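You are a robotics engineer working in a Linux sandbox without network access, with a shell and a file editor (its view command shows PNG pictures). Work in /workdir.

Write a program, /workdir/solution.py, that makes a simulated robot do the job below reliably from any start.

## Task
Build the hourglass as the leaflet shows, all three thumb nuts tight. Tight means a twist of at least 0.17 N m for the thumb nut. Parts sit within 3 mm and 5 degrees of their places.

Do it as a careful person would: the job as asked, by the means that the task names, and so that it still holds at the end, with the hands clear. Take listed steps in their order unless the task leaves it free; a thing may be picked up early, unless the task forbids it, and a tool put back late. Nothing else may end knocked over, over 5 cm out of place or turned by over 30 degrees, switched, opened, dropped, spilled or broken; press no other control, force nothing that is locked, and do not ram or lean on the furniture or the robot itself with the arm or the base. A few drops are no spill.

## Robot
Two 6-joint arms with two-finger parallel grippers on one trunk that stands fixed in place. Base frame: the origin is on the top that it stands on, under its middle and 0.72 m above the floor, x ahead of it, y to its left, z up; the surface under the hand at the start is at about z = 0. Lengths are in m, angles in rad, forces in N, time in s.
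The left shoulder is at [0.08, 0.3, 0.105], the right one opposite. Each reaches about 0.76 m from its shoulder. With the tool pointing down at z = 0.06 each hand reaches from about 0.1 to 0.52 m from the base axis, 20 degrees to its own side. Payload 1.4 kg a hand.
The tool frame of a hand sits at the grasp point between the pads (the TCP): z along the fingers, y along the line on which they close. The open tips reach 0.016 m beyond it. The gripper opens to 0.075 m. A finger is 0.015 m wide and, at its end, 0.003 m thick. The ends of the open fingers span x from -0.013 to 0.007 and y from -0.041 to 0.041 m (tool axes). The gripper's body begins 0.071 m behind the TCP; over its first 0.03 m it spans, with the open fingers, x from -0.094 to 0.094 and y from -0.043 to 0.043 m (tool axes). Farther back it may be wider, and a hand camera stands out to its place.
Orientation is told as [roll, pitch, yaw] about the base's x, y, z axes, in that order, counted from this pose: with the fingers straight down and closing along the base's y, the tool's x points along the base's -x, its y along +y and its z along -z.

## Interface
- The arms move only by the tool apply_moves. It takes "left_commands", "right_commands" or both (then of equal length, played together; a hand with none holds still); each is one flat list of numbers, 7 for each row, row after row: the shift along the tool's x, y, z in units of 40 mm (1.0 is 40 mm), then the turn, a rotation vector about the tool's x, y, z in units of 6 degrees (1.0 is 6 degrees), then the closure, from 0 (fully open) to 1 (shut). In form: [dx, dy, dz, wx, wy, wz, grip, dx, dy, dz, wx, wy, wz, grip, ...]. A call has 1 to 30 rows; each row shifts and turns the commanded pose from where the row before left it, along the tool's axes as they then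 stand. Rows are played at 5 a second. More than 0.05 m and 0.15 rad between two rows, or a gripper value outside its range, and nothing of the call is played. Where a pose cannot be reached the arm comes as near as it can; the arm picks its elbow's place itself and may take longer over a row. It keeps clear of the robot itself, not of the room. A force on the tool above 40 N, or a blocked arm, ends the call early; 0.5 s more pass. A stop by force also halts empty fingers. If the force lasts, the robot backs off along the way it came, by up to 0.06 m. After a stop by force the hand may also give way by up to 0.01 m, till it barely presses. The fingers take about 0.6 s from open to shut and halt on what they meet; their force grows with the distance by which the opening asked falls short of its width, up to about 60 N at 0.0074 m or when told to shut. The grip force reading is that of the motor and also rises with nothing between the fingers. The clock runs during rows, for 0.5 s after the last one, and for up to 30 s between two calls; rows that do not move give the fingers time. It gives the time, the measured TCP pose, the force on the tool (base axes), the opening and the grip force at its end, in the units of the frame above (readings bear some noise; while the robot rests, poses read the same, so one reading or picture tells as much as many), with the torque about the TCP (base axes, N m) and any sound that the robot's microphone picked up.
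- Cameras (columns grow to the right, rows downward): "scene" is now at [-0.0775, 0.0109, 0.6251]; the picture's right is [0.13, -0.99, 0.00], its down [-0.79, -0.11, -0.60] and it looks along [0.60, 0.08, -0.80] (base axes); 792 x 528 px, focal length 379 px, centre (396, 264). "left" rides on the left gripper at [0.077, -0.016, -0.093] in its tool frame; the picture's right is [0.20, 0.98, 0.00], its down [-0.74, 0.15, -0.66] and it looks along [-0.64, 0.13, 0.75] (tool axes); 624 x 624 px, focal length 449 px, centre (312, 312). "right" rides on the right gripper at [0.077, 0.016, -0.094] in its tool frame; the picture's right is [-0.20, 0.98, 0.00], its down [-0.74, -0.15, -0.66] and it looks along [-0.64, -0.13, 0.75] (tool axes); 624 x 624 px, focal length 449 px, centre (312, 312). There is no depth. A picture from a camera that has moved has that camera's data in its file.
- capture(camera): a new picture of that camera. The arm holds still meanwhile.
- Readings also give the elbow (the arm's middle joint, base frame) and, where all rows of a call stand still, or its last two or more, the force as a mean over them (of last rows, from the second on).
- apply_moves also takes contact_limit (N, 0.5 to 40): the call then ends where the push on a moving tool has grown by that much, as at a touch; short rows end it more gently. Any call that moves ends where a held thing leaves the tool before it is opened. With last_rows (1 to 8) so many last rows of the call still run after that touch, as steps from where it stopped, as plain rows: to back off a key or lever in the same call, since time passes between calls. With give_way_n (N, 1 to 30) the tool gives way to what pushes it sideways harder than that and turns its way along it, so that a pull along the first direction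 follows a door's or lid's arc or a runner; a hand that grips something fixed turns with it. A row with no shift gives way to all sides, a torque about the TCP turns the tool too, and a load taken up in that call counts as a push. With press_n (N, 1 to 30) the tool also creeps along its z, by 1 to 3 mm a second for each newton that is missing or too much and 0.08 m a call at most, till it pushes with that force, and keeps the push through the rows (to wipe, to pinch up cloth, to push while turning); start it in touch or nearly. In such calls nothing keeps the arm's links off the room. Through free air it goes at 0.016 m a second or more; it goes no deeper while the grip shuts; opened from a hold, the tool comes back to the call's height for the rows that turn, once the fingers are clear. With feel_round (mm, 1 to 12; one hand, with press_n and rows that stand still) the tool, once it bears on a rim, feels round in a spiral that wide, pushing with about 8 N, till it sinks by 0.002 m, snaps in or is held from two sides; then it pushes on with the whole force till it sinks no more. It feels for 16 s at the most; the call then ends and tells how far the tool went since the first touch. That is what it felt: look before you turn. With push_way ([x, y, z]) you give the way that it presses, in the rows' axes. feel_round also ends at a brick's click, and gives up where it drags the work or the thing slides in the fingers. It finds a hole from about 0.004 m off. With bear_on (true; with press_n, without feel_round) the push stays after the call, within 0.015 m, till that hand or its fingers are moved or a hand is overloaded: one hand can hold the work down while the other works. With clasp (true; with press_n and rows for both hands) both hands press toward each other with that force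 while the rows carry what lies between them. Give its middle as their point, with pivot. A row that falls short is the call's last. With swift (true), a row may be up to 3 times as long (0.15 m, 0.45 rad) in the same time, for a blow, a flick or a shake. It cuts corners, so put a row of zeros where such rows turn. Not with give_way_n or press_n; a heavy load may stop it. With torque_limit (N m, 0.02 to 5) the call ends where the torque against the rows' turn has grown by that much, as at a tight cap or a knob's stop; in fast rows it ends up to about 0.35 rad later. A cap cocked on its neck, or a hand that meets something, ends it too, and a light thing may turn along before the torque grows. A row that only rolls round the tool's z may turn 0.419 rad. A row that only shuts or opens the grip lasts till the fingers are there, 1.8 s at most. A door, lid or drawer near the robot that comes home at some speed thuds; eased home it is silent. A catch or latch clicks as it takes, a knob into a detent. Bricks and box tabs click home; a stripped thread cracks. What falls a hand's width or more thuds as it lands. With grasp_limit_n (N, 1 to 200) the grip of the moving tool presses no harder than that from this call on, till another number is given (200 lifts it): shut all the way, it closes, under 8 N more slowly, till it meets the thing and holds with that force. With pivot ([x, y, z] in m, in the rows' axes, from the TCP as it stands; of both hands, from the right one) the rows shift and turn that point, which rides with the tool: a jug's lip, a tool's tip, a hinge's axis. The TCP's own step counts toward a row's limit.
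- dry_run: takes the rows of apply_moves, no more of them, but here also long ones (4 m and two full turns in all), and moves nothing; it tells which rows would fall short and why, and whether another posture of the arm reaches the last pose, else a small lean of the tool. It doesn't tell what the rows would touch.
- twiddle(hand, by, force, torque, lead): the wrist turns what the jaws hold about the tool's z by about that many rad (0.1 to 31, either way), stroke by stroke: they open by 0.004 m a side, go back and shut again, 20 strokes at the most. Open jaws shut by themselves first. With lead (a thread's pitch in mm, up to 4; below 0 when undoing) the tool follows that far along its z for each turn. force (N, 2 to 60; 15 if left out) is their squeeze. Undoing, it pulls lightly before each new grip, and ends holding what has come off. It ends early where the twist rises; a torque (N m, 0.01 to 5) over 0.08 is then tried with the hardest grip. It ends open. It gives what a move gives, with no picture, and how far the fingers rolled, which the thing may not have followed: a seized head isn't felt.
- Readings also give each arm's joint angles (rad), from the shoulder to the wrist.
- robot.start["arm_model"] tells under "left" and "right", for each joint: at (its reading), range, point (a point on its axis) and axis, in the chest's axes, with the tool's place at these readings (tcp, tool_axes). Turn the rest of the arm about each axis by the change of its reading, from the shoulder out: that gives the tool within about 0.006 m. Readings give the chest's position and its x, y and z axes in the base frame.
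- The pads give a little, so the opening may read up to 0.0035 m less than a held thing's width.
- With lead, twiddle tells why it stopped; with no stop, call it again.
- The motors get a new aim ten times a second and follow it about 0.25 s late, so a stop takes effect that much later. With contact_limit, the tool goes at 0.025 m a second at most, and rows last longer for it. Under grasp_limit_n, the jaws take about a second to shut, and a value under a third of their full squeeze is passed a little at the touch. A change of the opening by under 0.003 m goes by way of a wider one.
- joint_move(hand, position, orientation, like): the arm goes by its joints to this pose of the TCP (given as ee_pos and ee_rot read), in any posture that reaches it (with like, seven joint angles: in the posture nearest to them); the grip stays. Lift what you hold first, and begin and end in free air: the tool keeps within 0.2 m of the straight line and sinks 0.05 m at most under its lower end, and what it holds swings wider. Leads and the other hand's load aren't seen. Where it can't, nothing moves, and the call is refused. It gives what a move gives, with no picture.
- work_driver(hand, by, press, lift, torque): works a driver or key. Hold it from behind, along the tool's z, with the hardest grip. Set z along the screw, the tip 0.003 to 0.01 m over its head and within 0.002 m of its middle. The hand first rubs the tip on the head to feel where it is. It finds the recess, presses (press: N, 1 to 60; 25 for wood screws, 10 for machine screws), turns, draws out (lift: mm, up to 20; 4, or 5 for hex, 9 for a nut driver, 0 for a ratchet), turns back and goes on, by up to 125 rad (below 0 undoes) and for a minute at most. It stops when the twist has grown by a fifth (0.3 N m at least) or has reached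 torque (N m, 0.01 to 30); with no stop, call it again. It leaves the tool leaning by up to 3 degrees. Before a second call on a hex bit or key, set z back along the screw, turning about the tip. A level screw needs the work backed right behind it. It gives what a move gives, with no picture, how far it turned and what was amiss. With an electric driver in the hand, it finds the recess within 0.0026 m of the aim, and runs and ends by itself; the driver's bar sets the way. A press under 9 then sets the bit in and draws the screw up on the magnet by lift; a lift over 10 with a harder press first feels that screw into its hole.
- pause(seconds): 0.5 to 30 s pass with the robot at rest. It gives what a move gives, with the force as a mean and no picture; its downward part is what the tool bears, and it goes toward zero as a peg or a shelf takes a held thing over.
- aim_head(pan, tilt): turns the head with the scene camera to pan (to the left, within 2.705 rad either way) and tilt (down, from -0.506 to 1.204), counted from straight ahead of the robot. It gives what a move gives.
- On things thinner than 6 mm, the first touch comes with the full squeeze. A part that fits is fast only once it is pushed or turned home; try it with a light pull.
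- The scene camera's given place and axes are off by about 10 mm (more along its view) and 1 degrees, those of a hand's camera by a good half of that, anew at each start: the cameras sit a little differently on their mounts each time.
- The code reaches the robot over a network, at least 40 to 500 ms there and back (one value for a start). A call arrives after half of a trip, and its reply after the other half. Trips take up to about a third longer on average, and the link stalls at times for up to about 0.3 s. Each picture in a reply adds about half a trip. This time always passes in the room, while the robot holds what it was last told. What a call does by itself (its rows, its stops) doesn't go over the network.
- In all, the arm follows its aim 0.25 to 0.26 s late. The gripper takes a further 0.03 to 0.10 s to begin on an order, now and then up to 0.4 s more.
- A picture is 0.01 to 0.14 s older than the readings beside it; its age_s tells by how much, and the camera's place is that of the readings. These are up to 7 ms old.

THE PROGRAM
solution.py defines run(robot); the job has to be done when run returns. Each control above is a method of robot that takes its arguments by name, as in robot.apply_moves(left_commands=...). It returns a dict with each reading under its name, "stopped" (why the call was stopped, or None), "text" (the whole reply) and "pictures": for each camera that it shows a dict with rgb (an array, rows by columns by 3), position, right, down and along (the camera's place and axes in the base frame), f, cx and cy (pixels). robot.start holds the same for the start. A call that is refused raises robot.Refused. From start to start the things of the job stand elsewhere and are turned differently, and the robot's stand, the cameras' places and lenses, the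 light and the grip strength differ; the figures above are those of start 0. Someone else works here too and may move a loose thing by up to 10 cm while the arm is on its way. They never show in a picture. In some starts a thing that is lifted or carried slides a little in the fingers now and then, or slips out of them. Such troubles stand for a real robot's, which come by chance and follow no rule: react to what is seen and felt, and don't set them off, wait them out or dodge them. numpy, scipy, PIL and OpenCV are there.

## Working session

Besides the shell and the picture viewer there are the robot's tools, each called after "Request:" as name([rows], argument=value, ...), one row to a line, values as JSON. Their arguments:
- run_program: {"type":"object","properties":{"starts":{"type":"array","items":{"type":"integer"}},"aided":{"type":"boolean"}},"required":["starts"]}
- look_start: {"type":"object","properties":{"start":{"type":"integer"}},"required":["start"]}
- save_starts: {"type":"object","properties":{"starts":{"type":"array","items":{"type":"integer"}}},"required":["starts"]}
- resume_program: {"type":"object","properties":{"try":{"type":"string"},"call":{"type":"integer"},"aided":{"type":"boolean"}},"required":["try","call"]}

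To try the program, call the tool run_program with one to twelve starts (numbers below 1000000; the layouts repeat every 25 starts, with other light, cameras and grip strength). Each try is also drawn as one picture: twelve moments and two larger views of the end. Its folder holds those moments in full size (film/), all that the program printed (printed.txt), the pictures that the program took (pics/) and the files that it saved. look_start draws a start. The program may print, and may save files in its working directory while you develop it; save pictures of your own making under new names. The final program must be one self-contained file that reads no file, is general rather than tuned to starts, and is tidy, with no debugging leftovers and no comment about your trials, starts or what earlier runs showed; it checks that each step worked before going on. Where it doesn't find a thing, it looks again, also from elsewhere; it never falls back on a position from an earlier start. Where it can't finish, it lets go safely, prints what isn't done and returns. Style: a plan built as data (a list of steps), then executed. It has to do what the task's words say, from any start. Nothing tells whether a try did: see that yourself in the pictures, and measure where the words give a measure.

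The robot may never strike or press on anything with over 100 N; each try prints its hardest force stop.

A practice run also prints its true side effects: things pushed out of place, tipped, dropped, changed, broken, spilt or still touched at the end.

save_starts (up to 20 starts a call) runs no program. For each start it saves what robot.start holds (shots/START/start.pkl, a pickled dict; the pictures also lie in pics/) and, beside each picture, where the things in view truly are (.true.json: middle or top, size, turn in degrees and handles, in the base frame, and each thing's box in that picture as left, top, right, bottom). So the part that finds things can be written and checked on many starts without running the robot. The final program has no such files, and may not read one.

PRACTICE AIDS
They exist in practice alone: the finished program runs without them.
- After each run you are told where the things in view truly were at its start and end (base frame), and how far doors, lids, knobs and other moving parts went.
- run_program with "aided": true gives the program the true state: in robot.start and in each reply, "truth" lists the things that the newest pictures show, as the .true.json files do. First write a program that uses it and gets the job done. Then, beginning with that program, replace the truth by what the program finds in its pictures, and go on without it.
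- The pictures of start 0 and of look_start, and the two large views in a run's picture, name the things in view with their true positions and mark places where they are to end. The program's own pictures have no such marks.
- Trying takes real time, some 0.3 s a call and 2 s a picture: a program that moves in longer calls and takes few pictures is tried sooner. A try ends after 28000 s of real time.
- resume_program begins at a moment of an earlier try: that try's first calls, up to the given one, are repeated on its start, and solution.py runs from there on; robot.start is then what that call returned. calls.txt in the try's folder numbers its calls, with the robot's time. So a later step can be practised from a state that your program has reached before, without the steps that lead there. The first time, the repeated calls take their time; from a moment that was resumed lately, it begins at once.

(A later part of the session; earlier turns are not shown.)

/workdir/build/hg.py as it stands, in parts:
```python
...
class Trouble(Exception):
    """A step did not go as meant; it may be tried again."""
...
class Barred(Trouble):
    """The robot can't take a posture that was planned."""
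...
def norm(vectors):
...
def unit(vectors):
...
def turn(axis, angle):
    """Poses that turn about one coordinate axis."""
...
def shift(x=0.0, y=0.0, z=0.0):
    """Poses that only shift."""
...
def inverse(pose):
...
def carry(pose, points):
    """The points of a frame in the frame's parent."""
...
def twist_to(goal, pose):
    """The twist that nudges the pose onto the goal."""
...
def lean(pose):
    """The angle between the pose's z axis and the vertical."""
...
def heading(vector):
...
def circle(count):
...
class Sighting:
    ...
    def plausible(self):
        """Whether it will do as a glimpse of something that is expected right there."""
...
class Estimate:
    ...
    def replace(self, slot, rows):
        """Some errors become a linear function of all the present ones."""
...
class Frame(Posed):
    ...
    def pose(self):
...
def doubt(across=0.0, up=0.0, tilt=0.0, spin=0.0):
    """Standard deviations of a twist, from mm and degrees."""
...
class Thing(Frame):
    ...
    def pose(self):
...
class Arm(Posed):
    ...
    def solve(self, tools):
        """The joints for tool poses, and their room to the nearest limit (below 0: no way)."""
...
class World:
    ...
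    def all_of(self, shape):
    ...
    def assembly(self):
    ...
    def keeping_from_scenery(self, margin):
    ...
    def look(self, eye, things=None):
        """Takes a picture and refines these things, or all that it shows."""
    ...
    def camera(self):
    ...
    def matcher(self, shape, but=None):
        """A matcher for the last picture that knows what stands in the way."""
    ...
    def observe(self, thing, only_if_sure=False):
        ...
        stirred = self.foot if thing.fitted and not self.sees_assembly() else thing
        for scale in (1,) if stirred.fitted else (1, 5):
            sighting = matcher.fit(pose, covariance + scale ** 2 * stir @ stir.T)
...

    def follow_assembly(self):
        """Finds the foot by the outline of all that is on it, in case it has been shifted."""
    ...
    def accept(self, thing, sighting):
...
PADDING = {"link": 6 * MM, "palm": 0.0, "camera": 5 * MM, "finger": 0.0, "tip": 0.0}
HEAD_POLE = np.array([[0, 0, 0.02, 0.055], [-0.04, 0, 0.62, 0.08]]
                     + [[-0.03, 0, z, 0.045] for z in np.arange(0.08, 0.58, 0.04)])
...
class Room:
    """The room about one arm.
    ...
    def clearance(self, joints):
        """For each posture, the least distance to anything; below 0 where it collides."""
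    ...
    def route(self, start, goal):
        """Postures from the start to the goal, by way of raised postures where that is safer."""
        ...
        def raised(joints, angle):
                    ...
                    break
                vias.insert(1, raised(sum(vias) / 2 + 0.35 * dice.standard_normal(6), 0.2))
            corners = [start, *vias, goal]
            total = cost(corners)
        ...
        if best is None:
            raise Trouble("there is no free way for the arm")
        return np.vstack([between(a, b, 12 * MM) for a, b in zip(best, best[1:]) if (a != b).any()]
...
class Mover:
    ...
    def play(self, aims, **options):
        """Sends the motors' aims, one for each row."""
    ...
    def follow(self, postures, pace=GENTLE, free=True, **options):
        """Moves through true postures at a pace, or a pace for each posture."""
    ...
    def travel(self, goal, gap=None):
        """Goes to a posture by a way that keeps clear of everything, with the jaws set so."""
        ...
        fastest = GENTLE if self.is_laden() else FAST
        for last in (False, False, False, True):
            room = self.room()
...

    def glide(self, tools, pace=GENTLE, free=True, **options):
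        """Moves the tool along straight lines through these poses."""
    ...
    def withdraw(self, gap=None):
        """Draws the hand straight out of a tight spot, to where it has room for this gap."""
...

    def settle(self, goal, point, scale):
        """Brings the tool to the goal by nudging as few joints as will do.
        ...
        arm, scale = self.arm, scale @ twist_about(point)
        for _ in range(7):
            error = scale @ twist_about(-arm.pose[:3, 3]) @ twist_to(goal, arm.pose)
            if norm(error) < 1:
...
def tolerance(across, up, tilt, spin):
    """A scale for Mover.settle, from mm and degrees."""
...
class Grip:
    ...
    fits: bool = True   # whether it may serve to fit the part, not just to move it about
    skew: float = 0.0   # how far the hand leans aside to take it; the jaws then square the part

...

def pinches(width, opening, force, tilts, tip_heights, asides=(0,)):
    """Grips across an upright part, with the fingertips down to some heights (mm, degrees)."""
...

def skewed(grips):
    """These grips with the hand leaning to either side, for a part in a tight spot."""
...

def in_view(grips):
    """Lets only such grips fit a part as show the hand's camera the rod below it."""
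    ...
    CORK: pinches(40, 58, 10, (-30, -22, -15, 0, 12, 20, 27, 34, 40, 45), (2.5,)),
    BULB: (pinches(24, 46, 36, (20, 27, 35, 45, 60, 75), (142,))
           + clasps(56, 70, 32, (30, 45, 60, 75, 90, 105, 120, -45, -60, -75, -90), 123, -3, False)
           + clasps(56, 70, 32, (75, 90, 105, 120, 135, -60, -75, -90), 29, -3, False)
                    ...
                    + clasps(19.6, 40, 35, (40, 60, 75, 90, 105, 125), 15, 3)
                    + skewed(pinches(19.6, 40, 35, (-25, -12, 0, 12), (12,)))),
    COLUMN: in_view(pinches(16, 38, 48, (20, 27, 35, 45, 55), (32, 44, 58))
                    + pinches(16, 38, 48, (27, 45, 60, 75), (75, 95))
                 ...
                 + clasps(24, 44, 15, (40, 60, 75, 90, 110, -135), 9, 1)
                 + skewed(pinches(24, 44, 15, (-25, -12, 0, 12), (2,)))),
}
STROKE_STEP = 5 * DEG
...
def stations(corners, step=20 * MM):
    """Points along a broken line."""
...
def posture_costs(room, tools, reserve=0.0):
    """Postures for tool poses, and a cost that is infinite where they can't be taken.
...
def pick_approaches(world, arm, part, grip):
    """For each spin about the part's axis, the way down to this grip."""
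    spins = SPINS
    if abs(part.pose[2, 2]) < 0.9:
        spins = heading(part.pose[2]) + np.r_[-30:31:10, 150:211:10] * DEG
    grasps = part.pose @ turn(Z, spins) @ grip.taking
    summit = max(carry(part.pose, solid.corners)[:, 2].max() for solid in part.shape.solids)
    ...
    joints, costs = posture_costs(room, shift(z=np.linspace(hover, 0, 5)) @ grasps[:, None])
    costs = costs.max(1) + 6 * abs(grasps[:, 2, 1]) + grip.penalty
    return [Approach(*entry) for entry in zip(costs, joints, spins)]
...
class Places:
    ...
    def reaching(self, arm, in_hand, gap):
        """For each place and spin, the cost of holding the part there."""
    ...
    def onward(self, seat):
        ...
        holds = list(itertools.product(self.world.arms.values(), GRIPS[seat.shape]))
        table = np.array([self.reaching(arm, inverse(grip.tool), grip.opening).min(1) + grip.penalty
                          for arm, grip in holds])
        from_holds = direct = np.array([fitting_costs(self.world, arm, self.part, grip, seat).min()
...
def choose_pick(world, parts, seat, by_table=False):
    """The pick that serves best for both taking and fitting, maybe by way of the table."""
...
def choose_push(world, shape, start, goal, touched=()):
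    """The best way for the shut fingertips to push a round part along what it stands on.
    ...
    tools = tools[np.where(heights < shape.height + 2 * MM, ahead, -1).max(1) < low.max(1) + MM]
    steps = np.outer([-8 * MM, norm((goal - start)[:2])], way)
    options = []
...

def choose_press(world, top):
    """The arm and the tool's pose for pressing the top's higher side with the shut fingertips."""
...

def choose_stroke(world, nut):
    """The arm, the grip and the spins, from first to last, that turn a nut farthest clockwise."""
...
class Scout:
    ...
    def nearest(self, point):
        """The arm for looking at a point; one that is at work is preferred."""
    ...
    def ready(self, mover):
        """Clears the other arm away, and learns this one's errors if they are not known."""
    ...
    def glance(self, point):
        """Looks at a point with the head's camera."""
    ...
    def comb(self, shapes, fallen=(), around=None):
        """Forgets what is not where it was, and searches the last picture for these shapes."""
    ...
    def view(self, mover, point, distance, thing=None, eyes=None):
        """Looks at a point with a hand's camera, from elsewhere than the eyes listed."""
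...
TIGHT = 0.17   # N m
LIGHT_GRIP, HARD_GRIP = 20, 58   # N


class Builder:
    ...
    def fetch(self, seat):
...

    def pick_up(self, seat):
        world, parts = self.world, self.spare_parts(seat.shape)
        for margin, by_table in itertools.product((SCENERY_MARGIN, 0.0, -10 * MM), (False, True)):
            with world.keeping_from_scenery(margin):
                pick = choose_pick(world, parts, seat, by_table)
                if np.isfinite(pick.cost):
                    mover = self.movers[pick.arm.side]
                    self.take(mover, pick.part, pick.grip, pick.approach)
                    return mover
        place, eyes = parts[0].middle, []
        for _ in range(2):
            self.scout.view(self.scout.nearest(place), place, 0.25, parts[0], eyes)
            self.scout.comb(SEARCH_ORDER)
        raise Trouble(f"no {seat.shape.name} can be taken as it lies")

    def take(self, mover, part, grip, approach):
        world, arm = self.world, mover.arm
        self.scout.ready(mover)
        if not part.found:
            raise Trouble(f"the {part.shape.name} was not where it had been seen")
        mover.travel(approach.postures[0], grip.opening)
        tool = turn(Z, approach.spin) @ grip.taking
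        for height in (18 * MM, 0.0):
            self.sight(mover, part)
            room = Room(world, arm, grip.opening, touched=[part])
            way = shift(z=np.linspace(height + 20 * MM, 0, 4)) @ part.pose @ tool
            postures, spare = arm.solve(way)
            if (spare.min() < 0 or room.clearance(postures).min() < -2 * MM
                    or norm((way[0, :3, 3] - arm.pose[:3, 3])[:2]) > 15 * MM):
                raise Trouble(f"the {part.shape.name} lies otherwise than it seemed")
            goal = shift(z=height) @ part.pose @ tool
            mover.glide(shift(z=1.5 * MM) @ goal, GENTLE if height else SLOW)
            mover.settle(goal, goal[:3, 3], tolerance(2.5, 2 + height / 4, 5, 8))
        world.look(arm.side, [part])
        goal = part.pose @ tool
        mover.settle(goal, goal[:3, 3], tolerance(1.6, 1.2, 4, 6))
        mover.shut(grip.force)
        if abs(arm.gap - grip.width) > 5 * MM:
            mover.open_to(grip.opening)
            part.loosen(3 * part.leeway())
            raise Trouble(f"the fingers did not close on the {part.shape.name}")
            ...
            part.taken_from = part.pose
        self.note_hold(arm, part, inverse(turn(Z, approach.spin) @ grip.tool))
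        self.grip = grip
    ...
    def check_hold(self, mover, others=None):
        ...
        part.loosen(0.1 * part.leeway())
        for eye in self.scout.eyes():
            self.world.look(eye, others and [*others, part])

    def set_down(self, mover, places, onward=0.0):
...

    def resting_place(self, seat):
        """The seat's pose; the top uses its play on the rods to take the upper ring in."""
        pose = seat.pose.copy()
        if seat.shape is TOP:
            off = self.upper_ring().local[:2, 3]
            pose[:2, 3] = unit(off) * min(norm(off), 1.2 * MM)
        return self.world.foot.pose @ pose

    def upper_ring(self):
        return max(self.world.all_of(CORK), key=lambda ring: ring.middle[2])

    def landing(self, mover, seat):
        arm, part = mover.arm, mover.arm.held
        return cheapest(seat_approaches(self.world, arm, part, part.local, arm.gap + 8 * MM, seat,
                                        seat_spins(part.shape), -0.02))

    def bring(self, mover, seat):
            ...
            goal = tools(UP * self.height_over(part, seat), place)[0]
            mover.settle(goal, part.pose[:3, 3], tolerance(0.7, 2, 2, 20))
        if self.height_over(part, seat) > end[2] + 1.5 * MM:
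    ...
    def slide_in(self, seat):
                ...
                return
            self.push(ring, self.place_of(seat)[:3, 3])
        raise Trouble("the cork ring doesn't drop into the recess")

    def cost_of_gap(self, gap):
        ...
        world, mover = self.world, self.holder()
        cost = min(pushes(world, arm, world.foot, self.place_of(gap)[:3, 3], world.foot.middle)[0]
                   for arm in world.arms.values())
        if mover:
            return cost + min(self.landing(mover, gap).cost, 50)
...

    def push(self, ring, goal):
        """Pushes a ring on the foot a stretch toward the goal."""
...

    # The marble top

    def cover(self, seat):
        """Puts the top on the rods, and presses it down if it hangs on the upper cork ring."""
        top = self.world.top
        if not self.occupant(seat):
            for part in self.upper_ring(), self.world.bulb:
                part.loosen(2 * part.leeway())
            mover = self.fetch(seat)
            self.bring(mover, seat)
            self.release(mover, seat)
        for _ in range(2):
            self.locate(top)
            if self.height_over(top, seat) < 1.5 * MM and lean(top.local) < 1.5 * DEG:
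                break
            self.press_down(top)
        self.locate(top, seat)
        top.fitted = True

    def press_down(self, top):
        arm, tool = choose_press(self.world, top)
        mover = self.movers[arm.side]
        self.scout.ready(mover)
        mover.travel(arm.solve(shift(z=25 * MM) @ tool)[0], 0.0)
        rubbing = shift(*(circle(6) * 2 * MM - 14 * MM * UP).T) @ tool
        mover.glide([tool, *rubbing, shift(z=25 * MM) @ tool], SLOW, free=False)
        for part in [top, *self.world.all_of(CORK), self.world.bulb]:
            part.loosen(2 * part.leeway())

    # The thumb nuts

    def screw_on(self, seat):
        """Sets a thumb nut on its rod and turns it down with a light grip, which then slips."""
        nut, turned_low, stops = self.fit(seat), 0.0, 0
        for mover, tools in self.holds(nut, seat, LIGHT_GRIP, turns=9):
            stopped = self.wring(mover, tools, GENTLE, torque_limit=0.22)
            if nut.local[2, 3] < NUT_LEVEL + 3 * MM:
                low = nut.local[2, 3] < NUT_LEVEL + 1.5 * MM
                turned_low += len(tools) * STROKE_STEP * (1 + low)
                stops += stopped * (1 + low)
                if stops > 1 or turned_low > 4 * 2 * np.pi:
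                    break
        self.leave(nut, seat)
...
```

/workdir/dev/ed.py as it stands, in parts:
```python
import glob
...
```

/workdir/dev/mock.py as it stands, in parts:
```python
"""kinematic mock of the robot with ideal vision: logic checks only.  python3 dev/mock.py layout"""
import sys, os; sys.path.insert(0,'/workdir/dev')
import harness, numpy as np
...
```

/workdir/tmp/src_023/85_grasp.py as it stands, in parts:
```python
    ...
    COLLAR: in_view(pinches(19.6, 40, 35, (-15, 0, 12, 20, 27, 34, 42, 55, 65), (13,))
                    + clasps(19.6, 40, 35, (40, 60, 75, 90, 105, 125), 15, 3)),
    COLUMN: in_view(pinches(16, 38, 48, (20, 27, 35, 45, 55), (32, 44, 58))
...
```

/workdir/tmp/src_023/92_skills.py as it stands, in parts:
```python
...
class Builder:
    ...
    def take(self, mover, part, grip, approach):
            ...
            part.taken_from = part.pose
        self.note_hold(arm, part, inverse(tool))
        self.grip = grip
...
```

```bash
cd /workdir; python3 - <<'E'
import sys; sys.path.insert(0,'/workdir/dev')
from ed import *
# --- grips
cut('85','    skew: float = 0.0','def pinches','''    lying_penalty: float = 0.0   # added when the part lies, so that its weight twists the pads


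''')
cut('85','def skewed(','def in_view','')
sub('85','''    BULB: (pinches(24, 46, 36, (20, 27, 35, 45, 60, 75), (142,))
''','''    BULB: ([replace(grip, lying_penalty=15)
            for grip in pinches(24, 46, 36, (20, 27, 35, 45, 60, 75), (142,))]
''')
sub('85','''15, 3)
                    + skewed(pinches(19.6, 40, 35, (-25, -12, 0, 12), (12,)))),''','15, 3)),')
sub('85','''9, 1)
                 + skewed(pinches(24, 44, 15, (-25, -12, 0, 12), (2,)))),''','9, 1)),')
sub('85','''    spins = SPINS
    if abs(part.pose[2, 2]) < 0.9:
        spins = heading(part.pose[2]) + np.r_[-30:31:10, 150:211:10] * DEG
    grasps = part.pose @ turn(Z, spins) @ grip.taking''','''    spins, penalty = SPINS, grip.penalty
    if abs(part.pose[2, 2]) < 0.9:
        spins = heading(part.pose[2]) + np.r_[-30:31:10, 150:211:10] * DEG
        penalty += grip.lying_penalty
    grasps = part.pose @ turn(Z, spins) @ grip.tool''')
sub('85','abs(grasps[:, 2, 1]) + grip.penalty','abs(grasps[:, 2, 1]) + penalty')
sub('85','''        table = np.array([self.reaching(arm, inverse(grip.tool), grip.opening).min(1) + grip.penalty
                          for arm, grip in holds])''','''        lying = self.poses[:, 0, 2, 2] < 0.9
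        table = np.array([self.reaching(arm, inverse(grip.tool), grip.opening).min(1)
                          + grip.penalty + lying * grip.lying_penalty for arm, grip in holds])''')
sub('85','''    steps = np.outer([-8 * MM, norm((goal - start)[:2])], way)''','''    steps = stations([-8 * MM * way, (goal - start) * [1, 1, 0]], 40 * MM)''')
sub('85','def choose_press','''def choose_shove(world, part):
    """The place to push a part to, from a spot that is too tight for taking it; or None."""
    start, was, best, least = part.pose[:3, 3], part.local, None, np.inf
    balls = Room(world, world.arms["left"], 0.0, touched=[part]).balls["tip"]
    for way in circle(18):
        for length in (35 * MM, 70 * MM, 105 * MM):
            goal = start + length * way
            path = stations([start, goal], 5 * MM) + 10 * MM * UP
            cost = choose_push(world, part.shape, start, goal, [part])[0] + length / (70 * MM)
            if cost > least or (norm(path[:, None] - balls[:, :3]) < balls[:, 3] + part.shape.radius).any():
                break
            part.local = shift(*length * way) @ was
            cost += min(pick.cost for arm in world.arms.values() for grip in GRIPS[part.shape]
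                        for pick in pick_approaches(world, arm, part, grip))
            part.local = was
            if cost < least:
                best, least = goal, cost
    return best


def choose_press''')
sub('92','turn(Z, approach.spin) @ grip.taking','turn(Z, approach.spin) @ grip.tool')
sub('92','inverse(turn(Z, approach.spin) @ grip.tool))','inverse(tool))')
cut('92','    def pick_up(','    def take(','''    def pick_up(self, seat):
        world, parts = self.world, self.spare_parts(seat.shape)
        pick = self.best_pick(parts, seat)
        if pick.approach is None or pick.approach.cost > pick.grip.penalty + CRAMPED:
            if self.shove(pick.part or parts[0]):
                pick = self.best_pick(self.spare_parts(seat.shape), seat)
        if np.isfinite(pick.cost):
            mover = self.movers[pick.arm.side]
            self.take(mover, pick.part, pick.grip, pick.approach)
            return mover
        place, eyes = parts[0].middle, []
        for _ in range(2):
            self.scout.view(self.scout.nearest(place), place, 0.25, parts[0], eyes)
            self.scout.comb(SEARCH_ORDER)
        raise Trouble(f"no {seat.shape.name} can be taken as it lies")

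    def best_pick(self, parts, seat):
        for margin, by_table in itertools.product((SCENERY_MARGIN, 0.0, -10 * MM), (False, True)):
            with self.world.keeping_from_scenery(margin):
                pick = choose_pick(self.world, parts, seat, by_table)
            if np.isfinite(pick.cost):
                break
        return pick

    def shove(self, part):
        """Pushes a small part out of a tight spot by an arm's base; gives whether it did."""
        world, start = self.world, part.pose[:3, 3]
        if min(norm(start - base) for base in BASES.values()) > 0.14 or lean(part.pose) > 20 * DEG:
            return False
        goal = choose_shove(world, part)
        if goal is None:
            return False
        mover, moved = self.push(part, goal, norm(goal - start))
        part.put(world.base, shift(*moved) @ part.pose, doubt(7, 0.1, 0.1, 6))
        mover.withdraw()
        self.scout.view(mover, part.middle, 0.25, part)
        self.sight(mover, part)
        return True

''')
sub('92','''            self.push(ring, self.place_of(seat)[:3, 3])
        raise''','''            self.push_ring(ring, self.place_of(seat)[:3, 3])
        raise''')
sub('92','''        cost = min(pushes(world, arm, world.foot, self.place_of(gap)[:3, 3], world.foot.middle)[0]
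                   for arm in world.arms.values())
''','''        cost = choose_push(world, CORK, self.place_of(gap)[:3, 3], world.foot.middle, [world.foot])[0]
''')
cut('92','    def push(self, ring','    # The marble top','''    def push_ring(self, ring, goal):
        """Pushes a ring on the foot a stretch toward the goal."""
        foot, left = self.world.foot, norm((goal - ring.pose[:3, 3])[:2])
        length = left + 4 * MM if left < 20 * MM else min(left - 12 * MM, 21 * MM)
        moved = self.push(ring, goal, length, FOOT_HEIGHT)[1]
        rest, left = shift(*moved) @ ring.pose, left - norm(moved)
        rest[2, 3] = RECESS_FLOOR + 2 * MM if left < 4 * MM else FOOT_HEIGHT
        ring.put(foot, inverse(foot.pose) @ shift(*rest[:3, 3]),
                 doubt(2.5, 2.5, 4) if left < 8 * MM else doubt(2.5, 0.3, 0.3))

    def push(self, part, goal, length, floor=0.0):
        """Pushes a part so far toward a goal; gives the mover, and the part's likely shift."""
        world, start = self.world, np.r_[part.pose[:2, 3], floor]
        cost, arm, tool = choose_push(world, part.shape, start, goal, [part])
        if np.isinf(cost):
            raise Trouble(f"the fingers can't get behind the {part.shape.name}")
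        mover, way = self.movers[arm.side], unit((goal - start) * [1, 1, 0])
        self.scout.ready(mover)
        behind = shift(*-4 * MM * way) @ tool
        off = twist_to(behind, arm.pose)
        if norm(off[:3]) > 15 * MM or norm(off[3:]) > 0.15:
            mover.withdraw()
            above = shift(*-10 * MM * way + (part.shape.height + 6 * MM) * UP) @ behind
            mover.travel(arm.solve(above)[0], 0.0)
            world.look(arm.side)
            tool = shift(*(part.pose[:3, 3] - start) * [1, 1, 0]) @ tool
            behind = shift(*-4 * MM * way) @ tool
        mover.glide(shift(z=MM) @ behind, SLOW)
        mover.settle(behind, behind[:3, 3], tolerance(1.0, 1.0, 4, 4))
        mover.glide(shift(*length * way) @ tool, SLOW / 2)
        moved = np.clip(dot((arm.pose - tool)[:3, 3], way), 0, norm((goal - start)[:2]))
        mover.glide(shift(*-4 * MM * way) @ arm.pose, SLOW)
        return mover, moved * way

''')
sub('92','LIGHT_GRIP, HARD_GRIP = 20, 58   # N','LIGHT_GRIP, HARD_GRIP = 20, 58   # N\nCRAMPED = 4.0   # the cost of a pick with some 3 mm of room')
E
sed -n 60,140p dev/mock.py | cut -c1-200; cat dev/mocks.sh
```

```text
        if upright:
            if abs(t.pose[2,3]-z)>.006: spy_log('MOCK fall %s %.0f mm'%(t.shape.name,(t.pose[2,3]-z)*1000))
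            t.pose=s.foot.pose@shift(*xy,z)@turn(Z,heading(L[:3,0]))
    def apply_moves(s,**kw):
        s.t+=.9
        for side,m in s.arms.items():
            for row in np.reshape(kw.get(side+'_commands',[]),(-1,7)):
                if norm(row[:3])*.04>.05 or norm(row[3:6])*6*DEG>.15: raise s.Refused('row too long')
                s.t+=.2; m.cmd=m.cmd@nudge(np.eye(4),np.r_[row[:3]*.04,row[3:6]*6*DEG]); aim,spare=m.a.solve(m.cmd)
                m.loaded=bool(m.held) and (m.loaded or norm(row[:6])>1e-3)
                if m.loaded and not m.held.on: aim=aim+m.a.torques_of(aim,[(TOOL,m.held.shape.mass*1.05,(m.inhand@shift(z=min(m.held.shape.height/2,.05)))[:3,3])])/STIFFNESS
                if spare<-.02: spy_log('MOCK unreachable',aim)
                m.motors=np.clip(m.motors,aim-m.fr*rng.uniform(.93,1.07,6),aim+m.fr*rng.uniform(.93,1.07,6)); tool=s.tool(m); gap=.075*(1-row[6])
                if m.held:
                    t=m.held
                    if t.shape is NUT and t.on:
                        spin=heading(tool[:3,1])
                        if t.pose[2,3]<=.173: t.tw=min(.3,getattr(t,'tw',0)+max(0,-wrap(spin-m.spin))/DEG*.0046)
                        t.pose[2,3]=max(.173,t.pose[2,3]+wrap(spin-m.spin)/(2*np.pi)*MM); m.spin=spin
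                        if getattr(t,'tw',0)>.12 and 'torque_limit' in kw:
                            m.cmd=m.a.tool_at(m.motors); return dict(s.reply(),stopped='torque')
                    else: t.pose=tool@m.inhand
                    if gap>m.gap+.001: s.drop(t); m.held=None
                if not m.held:
                    if gap<m.gap-.001:
                        for t in s.things:
                            if t.shape in GRIPS:
                                w=GRIPS[t.shape][0].width; L=inverse(tool)@t.pose; pad=(inverse(L)@shift(*PAD))[:3,3]
                                if t.shape is BULB and pad[2]<.138: w=.056
                                off=norm(pad[:2])-(.0415 if t.shape is TOP else 0)
                                if gap<w<m.gap and abs(off)<.012 and -.002<pad[2]<t.shape.height+.008:
                                    if t.shape is not TOP and not (t.shape is NUT and t.on): t.pose=shift(*-tool[:3,1]*(L@shift(z=pad[2]))[1,3])@t.pose
                                    if t.shape in (NUT,COLLAR) and not t.on:
                                        L=inverse(tool)@t.pose; a=np.arcsin(L[1,2]); ax=unit(cross(L[:3,2],np.eye(3)[1])); t.pose=tool@shift(*PAD)@nudge(np.eye(4),np.r_[0,0,0,-a*ax])@shift(*-PAD)@L
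                                    m.held=t; m.inhand=inverse(tool)@t.pose; m.gap=w-.001; m.spin=heading(tool[:3,1])
                    if not m.held: m.gap=gap
                if m.gap<.002:
                    for t in s.things:
                        if t.shape is CORK and abs(t.pose[2,3]-.018)<1e-4:
                            P=carry(tool,SHUT_FINGERS); v=(t.pose[:3,3]-P[P[:,2]<.03])[:,:2]
                            if len(v) and norm(v).min()<.02:
                                u=v[norm(v).argmin()]; t.pose[:2,3]+=unit(u)*(.02-norm(u))
                                if norm((t.pose-s.foot.pose)[:2,3])<.003: t.pose[:3,3]=*s.foot.pose[:2,3],.013
                fr=link_frames(m.a.base,m.motors+m.bias)
                for t in s.things:
                    if t is m.held: continue
                    B=balls_of(t.shape,t.pose)
                    for name,link,local,solid in m.a.body(m.gap):
                        g=gap_to_balls(solid,(fr[link]@local)[None],B)[0]
                        if g<-.001 and not (name=='tip' and t.shape is not FOOT): spy_log('MOCK touch',name,t.shape.name,'%.1f'%(g*1000))
        return s.reply()
def spy_log(*a): hg.LOG(*a)
M=Mock()
def pic(s,shot): s.size=np.array(shot['size']); s.focal=shot['f']; s.centre=np.array([shot['cx'],shot['cy']])-.5
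hg.Picture.__init__=pic; hg.World.learn_table_tone=lambda s:None
def aligned(t,pose):
    P=inverse(M.eye)@t.pose; per={FOOT:120*DEG,TOP:120*DEG,BOARD:np.pi,LEAFLET:2*np.pi}.get(t.shape); a=heading((inverse(P)@pose)[:3,0])
    return P@turn(Z,a if per is None else per*round(a/per))
def fit(s,pose,cov):
    if len(s.outline(pose)[0])<8: return Sighting(pose)
    C=[inverse(M.hand.cam)] if s.shape is OPEN_FINGERS else [aligned(t,pose) for t in M.things if t.shape is s.shape]
    miss=Sighting(pose,s.outline(pose)[3],.1,0)
    if not C: return miss
    P=min(C,key=lambda P:norm((P-pose)[:3,3])); e=twist_to(P,pose)
    if e@np.linalg.solve(cov+np.diag(doubt(1,1,1,1)**2),e)>30: return miss
    pts,ac,b,shown=s.outline(P)
    if len(pts)<8: return Sighting(pose)
    R=s.sensitivity(P,pts,ac); w=np.minimum(1,s.shape.spacing*s.picture.focal/pts[:,2]/4)/.36; w*=min(1,130/w.sum()); I=R.T@(w[:,None]*R)
    return Sighting(P,shown,.85,.5,len(pts),I,.5*R.T@(np.sqrt(w)*rng.normal(size=len(w))),pts.mean(0))
hg.Matcher.fit=fit
def cand(s,shape,rests,table,tiles,size):
    out=[]
    for t in M.things:
        if t.shape is shape and len(tiles) and norm(tiles-t.pose[:2,3]).min()<size and not any(m.held is t for m in M.arms.values()):
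            r=min(rests,key=lambda r:norm(r.pose[:3,2]-t.pose[:3,2]))
            if norm(r.pose[:3,2]-t.pose[:3,2])<.4 and t.pose[2,3]<.04: out.append((inverse(M.eye)@t.pose,r))
    return out
hg.World.candidates=cand
hg.TRIES=4
harness.run(M,hg,pics=False,steps=eval(sys.argv[2]) if len(sys.argv)>2 else None)
#!/bin/bash
cd /workdir; printf "%s\n" "$@" | xargs -P2 -I{} sh -c 'python3 dev/mock.py {} > tmp/mock_{}.txt 2>&1; echo {} $(cat tmp/mock_{}.txt | cut -c1-150) touch $(grep -c "MOCK touch" tmp/mock/{}/trace.txt)'
```

```bash
cd /workdir; python3 - <<'E'
import sys; sys.path.insert(0,'/workdir/dev')
from ed import *
# routes
sub('80','''                vias.insert(1, raised(sum(vias) / 2 + 0.35 * dice.standard_normal(6), 0.2))
''','''                if i < 60 or i % 3:
                    vias.insert(1, raised(sum(vias) / 2 + 0.35 * dice.standard_normal(6), 0.2))
                else:
                    vias[1:1] = [np.r_[via[0], DRAWN_IN, via[5]] for via in vias]
''')
sub('80','''            raise Trouble("there is no free way for the arm")''','''            raise Barred("there is no free way for the arm")''')
sub('80','HEAD_POLE =','DRAWN_IN = (-0.6, 1.7, 1.45, 0.0)   # from the shoulder to the wrist, for turning past a wall\nHEAD_POLE =')
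cut('82','''        for last in (False, False, False, True):''','    def glide','''        for _ in range(6):
            room = self.room()
            with contextlib.suppress(Barred):
                postures = room.route(arm.joints, goal)
                paces = np.clip(SLOW + 0.8 * room.clearance(postures), SLOW, fastest)
                return self.follow(postures, paces)
            if self.room().clearance(goal) < 0:
                break
            if room.clearance(arm.joints) < 6 * MM:
                self.withdraw()
        arm.barred.append(goal)
        raise Barred(f"there is no free way for the {arm.side} arm")

''')
sub('82','def settle(self, goal, point, scale):','def settle(self, goal, point, scale, nudges=7):')
sub('82','        for _ in range(7):\n            error','        for _ in range(nudges):\n            error')
# held parts
cut('70','        for scale in (1,) if stirred.fitted','    def follow_assembly','''        in_hand = thing.parent is self.camera.parent
        for scale in (1,) if stirred.fitted else (1, 5):
            sighting = matcher.fit(pose, covariance + scale ** 2 * stir @ stir.T)
            surprise = sighting.surprise(pose, covariance) if sighting.points else np.inf
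            convincing = sighting.convincing(thing.shape, strictly=scale > 1 and not in_hand)
            if only_if_sure and not (convincing and sighting.support > SURE and surprise < 25):
                return None
            expected = (in_hand or thing.shape is FOOT) and surprise < 25
            if convincing or expected and sighting.plausible():
                if surprise > 40:
                    stirred.loosen(3 * scale * stirred.leeway())
                self.accept(thing, sighting)
                return True
            if sighting.shown < 0.6 and not in_hand:
                return None
        thing.misses += 1
        return False

''')
sub('92','''        for eye in self.scout.eyes():
            self.world.look(eye, others and [*others, part])
''','''        sightings = part.sightings
        for eye in self.scout.eyes():
            self.world.look(eye, others and [*others, part])
        if part.sightings == sightings:
            part.loosen(part.leeway() * [2, 2, 2, 2, 8, 2])
            self.scout.glance(part.middle)
            self.world.look(arm.side, [part])
        if part.sightings == sightings and part.misses > 5:
            raise Trouble(f"the {part.shape.name} can't be made out in the fingers")
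''')
# rings and top
cut('92','    def resting_place','    def upper_ring','''    def resting_place(self, seat):
        """Where to aim a part at last, so as to use its play.

        The upper ring is pushed toward the rods' middle, and the top toward that ring.
        """
        pose = seat.pose.copy()
        if seat.mate is BULB:
            off = (self.world.bulb.local @ shift(z=BULB.height))[:2, 3]
            pose[:2, 3] = -unit(off) * min(norm(off), 1.5 * MM)
        elif seat.shape is TOP:
            off = self.upper_ring().local[:2, 3]
            pose[:2, 3] = unit(off) * min(norm(off), 1.2 * MM)
        return self.world.foot.pose @ pose

''')
sub('92','tolerance(0.7, 2, 2, 20))','tolerance(0.7, 2, 2, 20), nudges=3)')
cut('92','    def cover(','    # The thumb nuts','''    def cover(self, seat):
        """Puts the top on the rods, and makes sure that it doesn't hang on the upper cork ring."""
        top = self.world.top
        if not (top.found and top.parent is self.world.foot and self.height_over(top, seat) < 8 * MM):
            for part in self.upper_ring(), self.world.bulb:
                part.loosen(2 * part.leeway())
            mover = self.fetch(seat)
            self.bring(mover, seat)
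            self.release(mover, seat)
        for _ in range(3):
            self.locate(top)
            if self.height_over(top, seat) < 2.5 * MM and lean(top.local) < 1.5 * DEG:
                break
            self.wiggle_bulb()
        else:
            self.take_off(top, seat)
        self.locate(top, seat)
        top.fitted = True

    def wiggle_bulb(self):
        """Stirs the bulb by its nub, through the hole in the top, to work the ring into its recess."""
        world = self.world
        arm, tool = choose_press(world)
        mover = self.movers[arm.side]
        self.scout.ready(mover)
        mover.travel(arm.solve(shift(z=30 * MM) @ tool)[0], 0.0)
        world.look(arm.side, world.assembly() + [world.top])
        arm, tool = choose_press(world)
        above = shift(z=14 * MM) @ tool
        mover.glide(above, SLOW)
        mover.settle(above, above[:3, 3], tolerance(1.2, 3, 4, 8))
        circles = np.vstack([circle(8) * 5 * MM, circle(8) * 8 * MM, 0 * UP]) - 8 * MM * UP
        mover.glide([shift(z=-8 * MM) @ tool, *shift(*circles.T) @ tool, shift(z=30 * MM) @ tool],
                    SLOW, free=False)
        for part in [world.top, self.upper_ring(), world.bulb]:
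            part.loosen(2 * part.leeway())

    def take_off(self, top, seat):
        """Lifts the top off again, if it still doesn't lie flat."""
        self.locate(top)
        if not self.sits(top, seat) or lean(top.local) > 2.5 * DEG:
            self.pick_up(seat)
            raise Trouble("the marble top hangs on the cork ring")

''')
cut('85','def choose_press','def choose_stroke','''def choose_press(world):
    """The arm and the tool's pose for putting the shut fingertips on the bulb's upper end."""
    tips = carry(HAND_AXES, SHUT_FINGERS)
    heights = tips[..., 2] - tips[..., 2].min(1, keepdims=True)
    within = (heights < 10 * MM)[..., None]
    middles = (np.where(within, tips, 1).min(1) + np.where(within, tips, -1).max(1)) / 2
    tools = HAND_AXES.copy()
    tools[:, :3, 3] = world.top.middle - middles
    tools[:, 2, 3] = (world.bulb.pose @ shift(z=BULB.height))[2, 3] - tips[..., 2].min(1)
    options = []
    for arm in world.arms.values():
        room = Room(world, arm, 0.0, touched=[world.top], grazed=world.all_of(CORK) + [world.bulb])
        costs = posture_costs(room, shift(z=np.array([30 * MM, 0])) @ tools[:, None])[1].max(1)
        costs += 4 * lean(tools @ POINT_DOWN) + 3 * abs(tools[:, 2, 1])
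        options.append((costs.min(), arm, tools[costs.argmin()]))
    cost, arm, tool = min(options, key=lambda option: option[0])
    if np.isinf(cost):
        raise Trouble("the fingers can't get at the bulb")
    return arm, tool


''')
E
grep -n "def fuse" -A28 src/50_estimate.py | head -50
```

```text
30:    def fuse(self, misfit, information, pull=0.0):
31-        """Takes in a measurement; misfit() gives its Jacobian and residual."""
32-        total = np.zeros(len(self.covariance))
33-        for _ in range(3):
34-            rows, residual = misfit()
35-            linked = self.covariance @ rows.T
36-            gain = linked @ np.linalg.inv(np.eye(len(rows)) + information @ rows @ linked)
37-            step = gain @ (information @ (residual + rows @ total) + pull) - total
38-            total += step
39-            for member in self.members:
40-                member.correct(step[member.slot])
41-            if abs(step).max() < 0.004:
42-                break
43-        self.covariance -= gain @ information @ linked.T
44-        self.covariance = (self.covariance + self.covariance.T) / 2
45-
46-
47-class Scalar:
48-    """One uncertain number."""
49-
50-    def __init__(self, estimate, sigma):
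51-        self.value, self.sigma = 0.0, sigma
52-        self.estimate, self.slot = estimate, estimate.enrol(self, [sigma])
53-
54-    def correct(self, step):
55-        self.value += step[0]
56-
57-    def drift(self, keep):
58-        self.value *= keep
```

```bash
cd /workdir; ls; wc -l src/*; cat dev/build.py; cat tmp/stub.py
```

```text
build
dev
pics
runs
shots
solution.py
src
start0
tmp
    37 src/00_head.py
   142 src/10_geometry.py
   250 src/20_shapes.py
    71 src/30_kinematics.py
   280 src/40_vision.py
   191 src/50_estimate.py
   177 src/60_arm.py
   365 src/70_world.py
   135 src/80_room.py
   225 src/82_motion.py
   360 src/85_grasp.py
   210 src/90_scout.py
   627 src/92_skills.py
    57 src/95_plan.py
  3127 total
import glob, sys, os, shutil
def source(): return '\n\n'.join(open(f).read().rstrip('\n')+'\n' for f in sorted(glob.glob('/workdir/src/*.py')))
def module():
    open('/workdir/build/hg.py','w').write(source()); sys.path.insert(0,'/workdir/build'); import hg; return hg
import sys, os
sys.path.insert(0, '/workdir/dev')
import harness
def run(robot):
    hg = harness.load(); hg.TRIES = 6
    harness.run(robot, hg, minutes=80)
```

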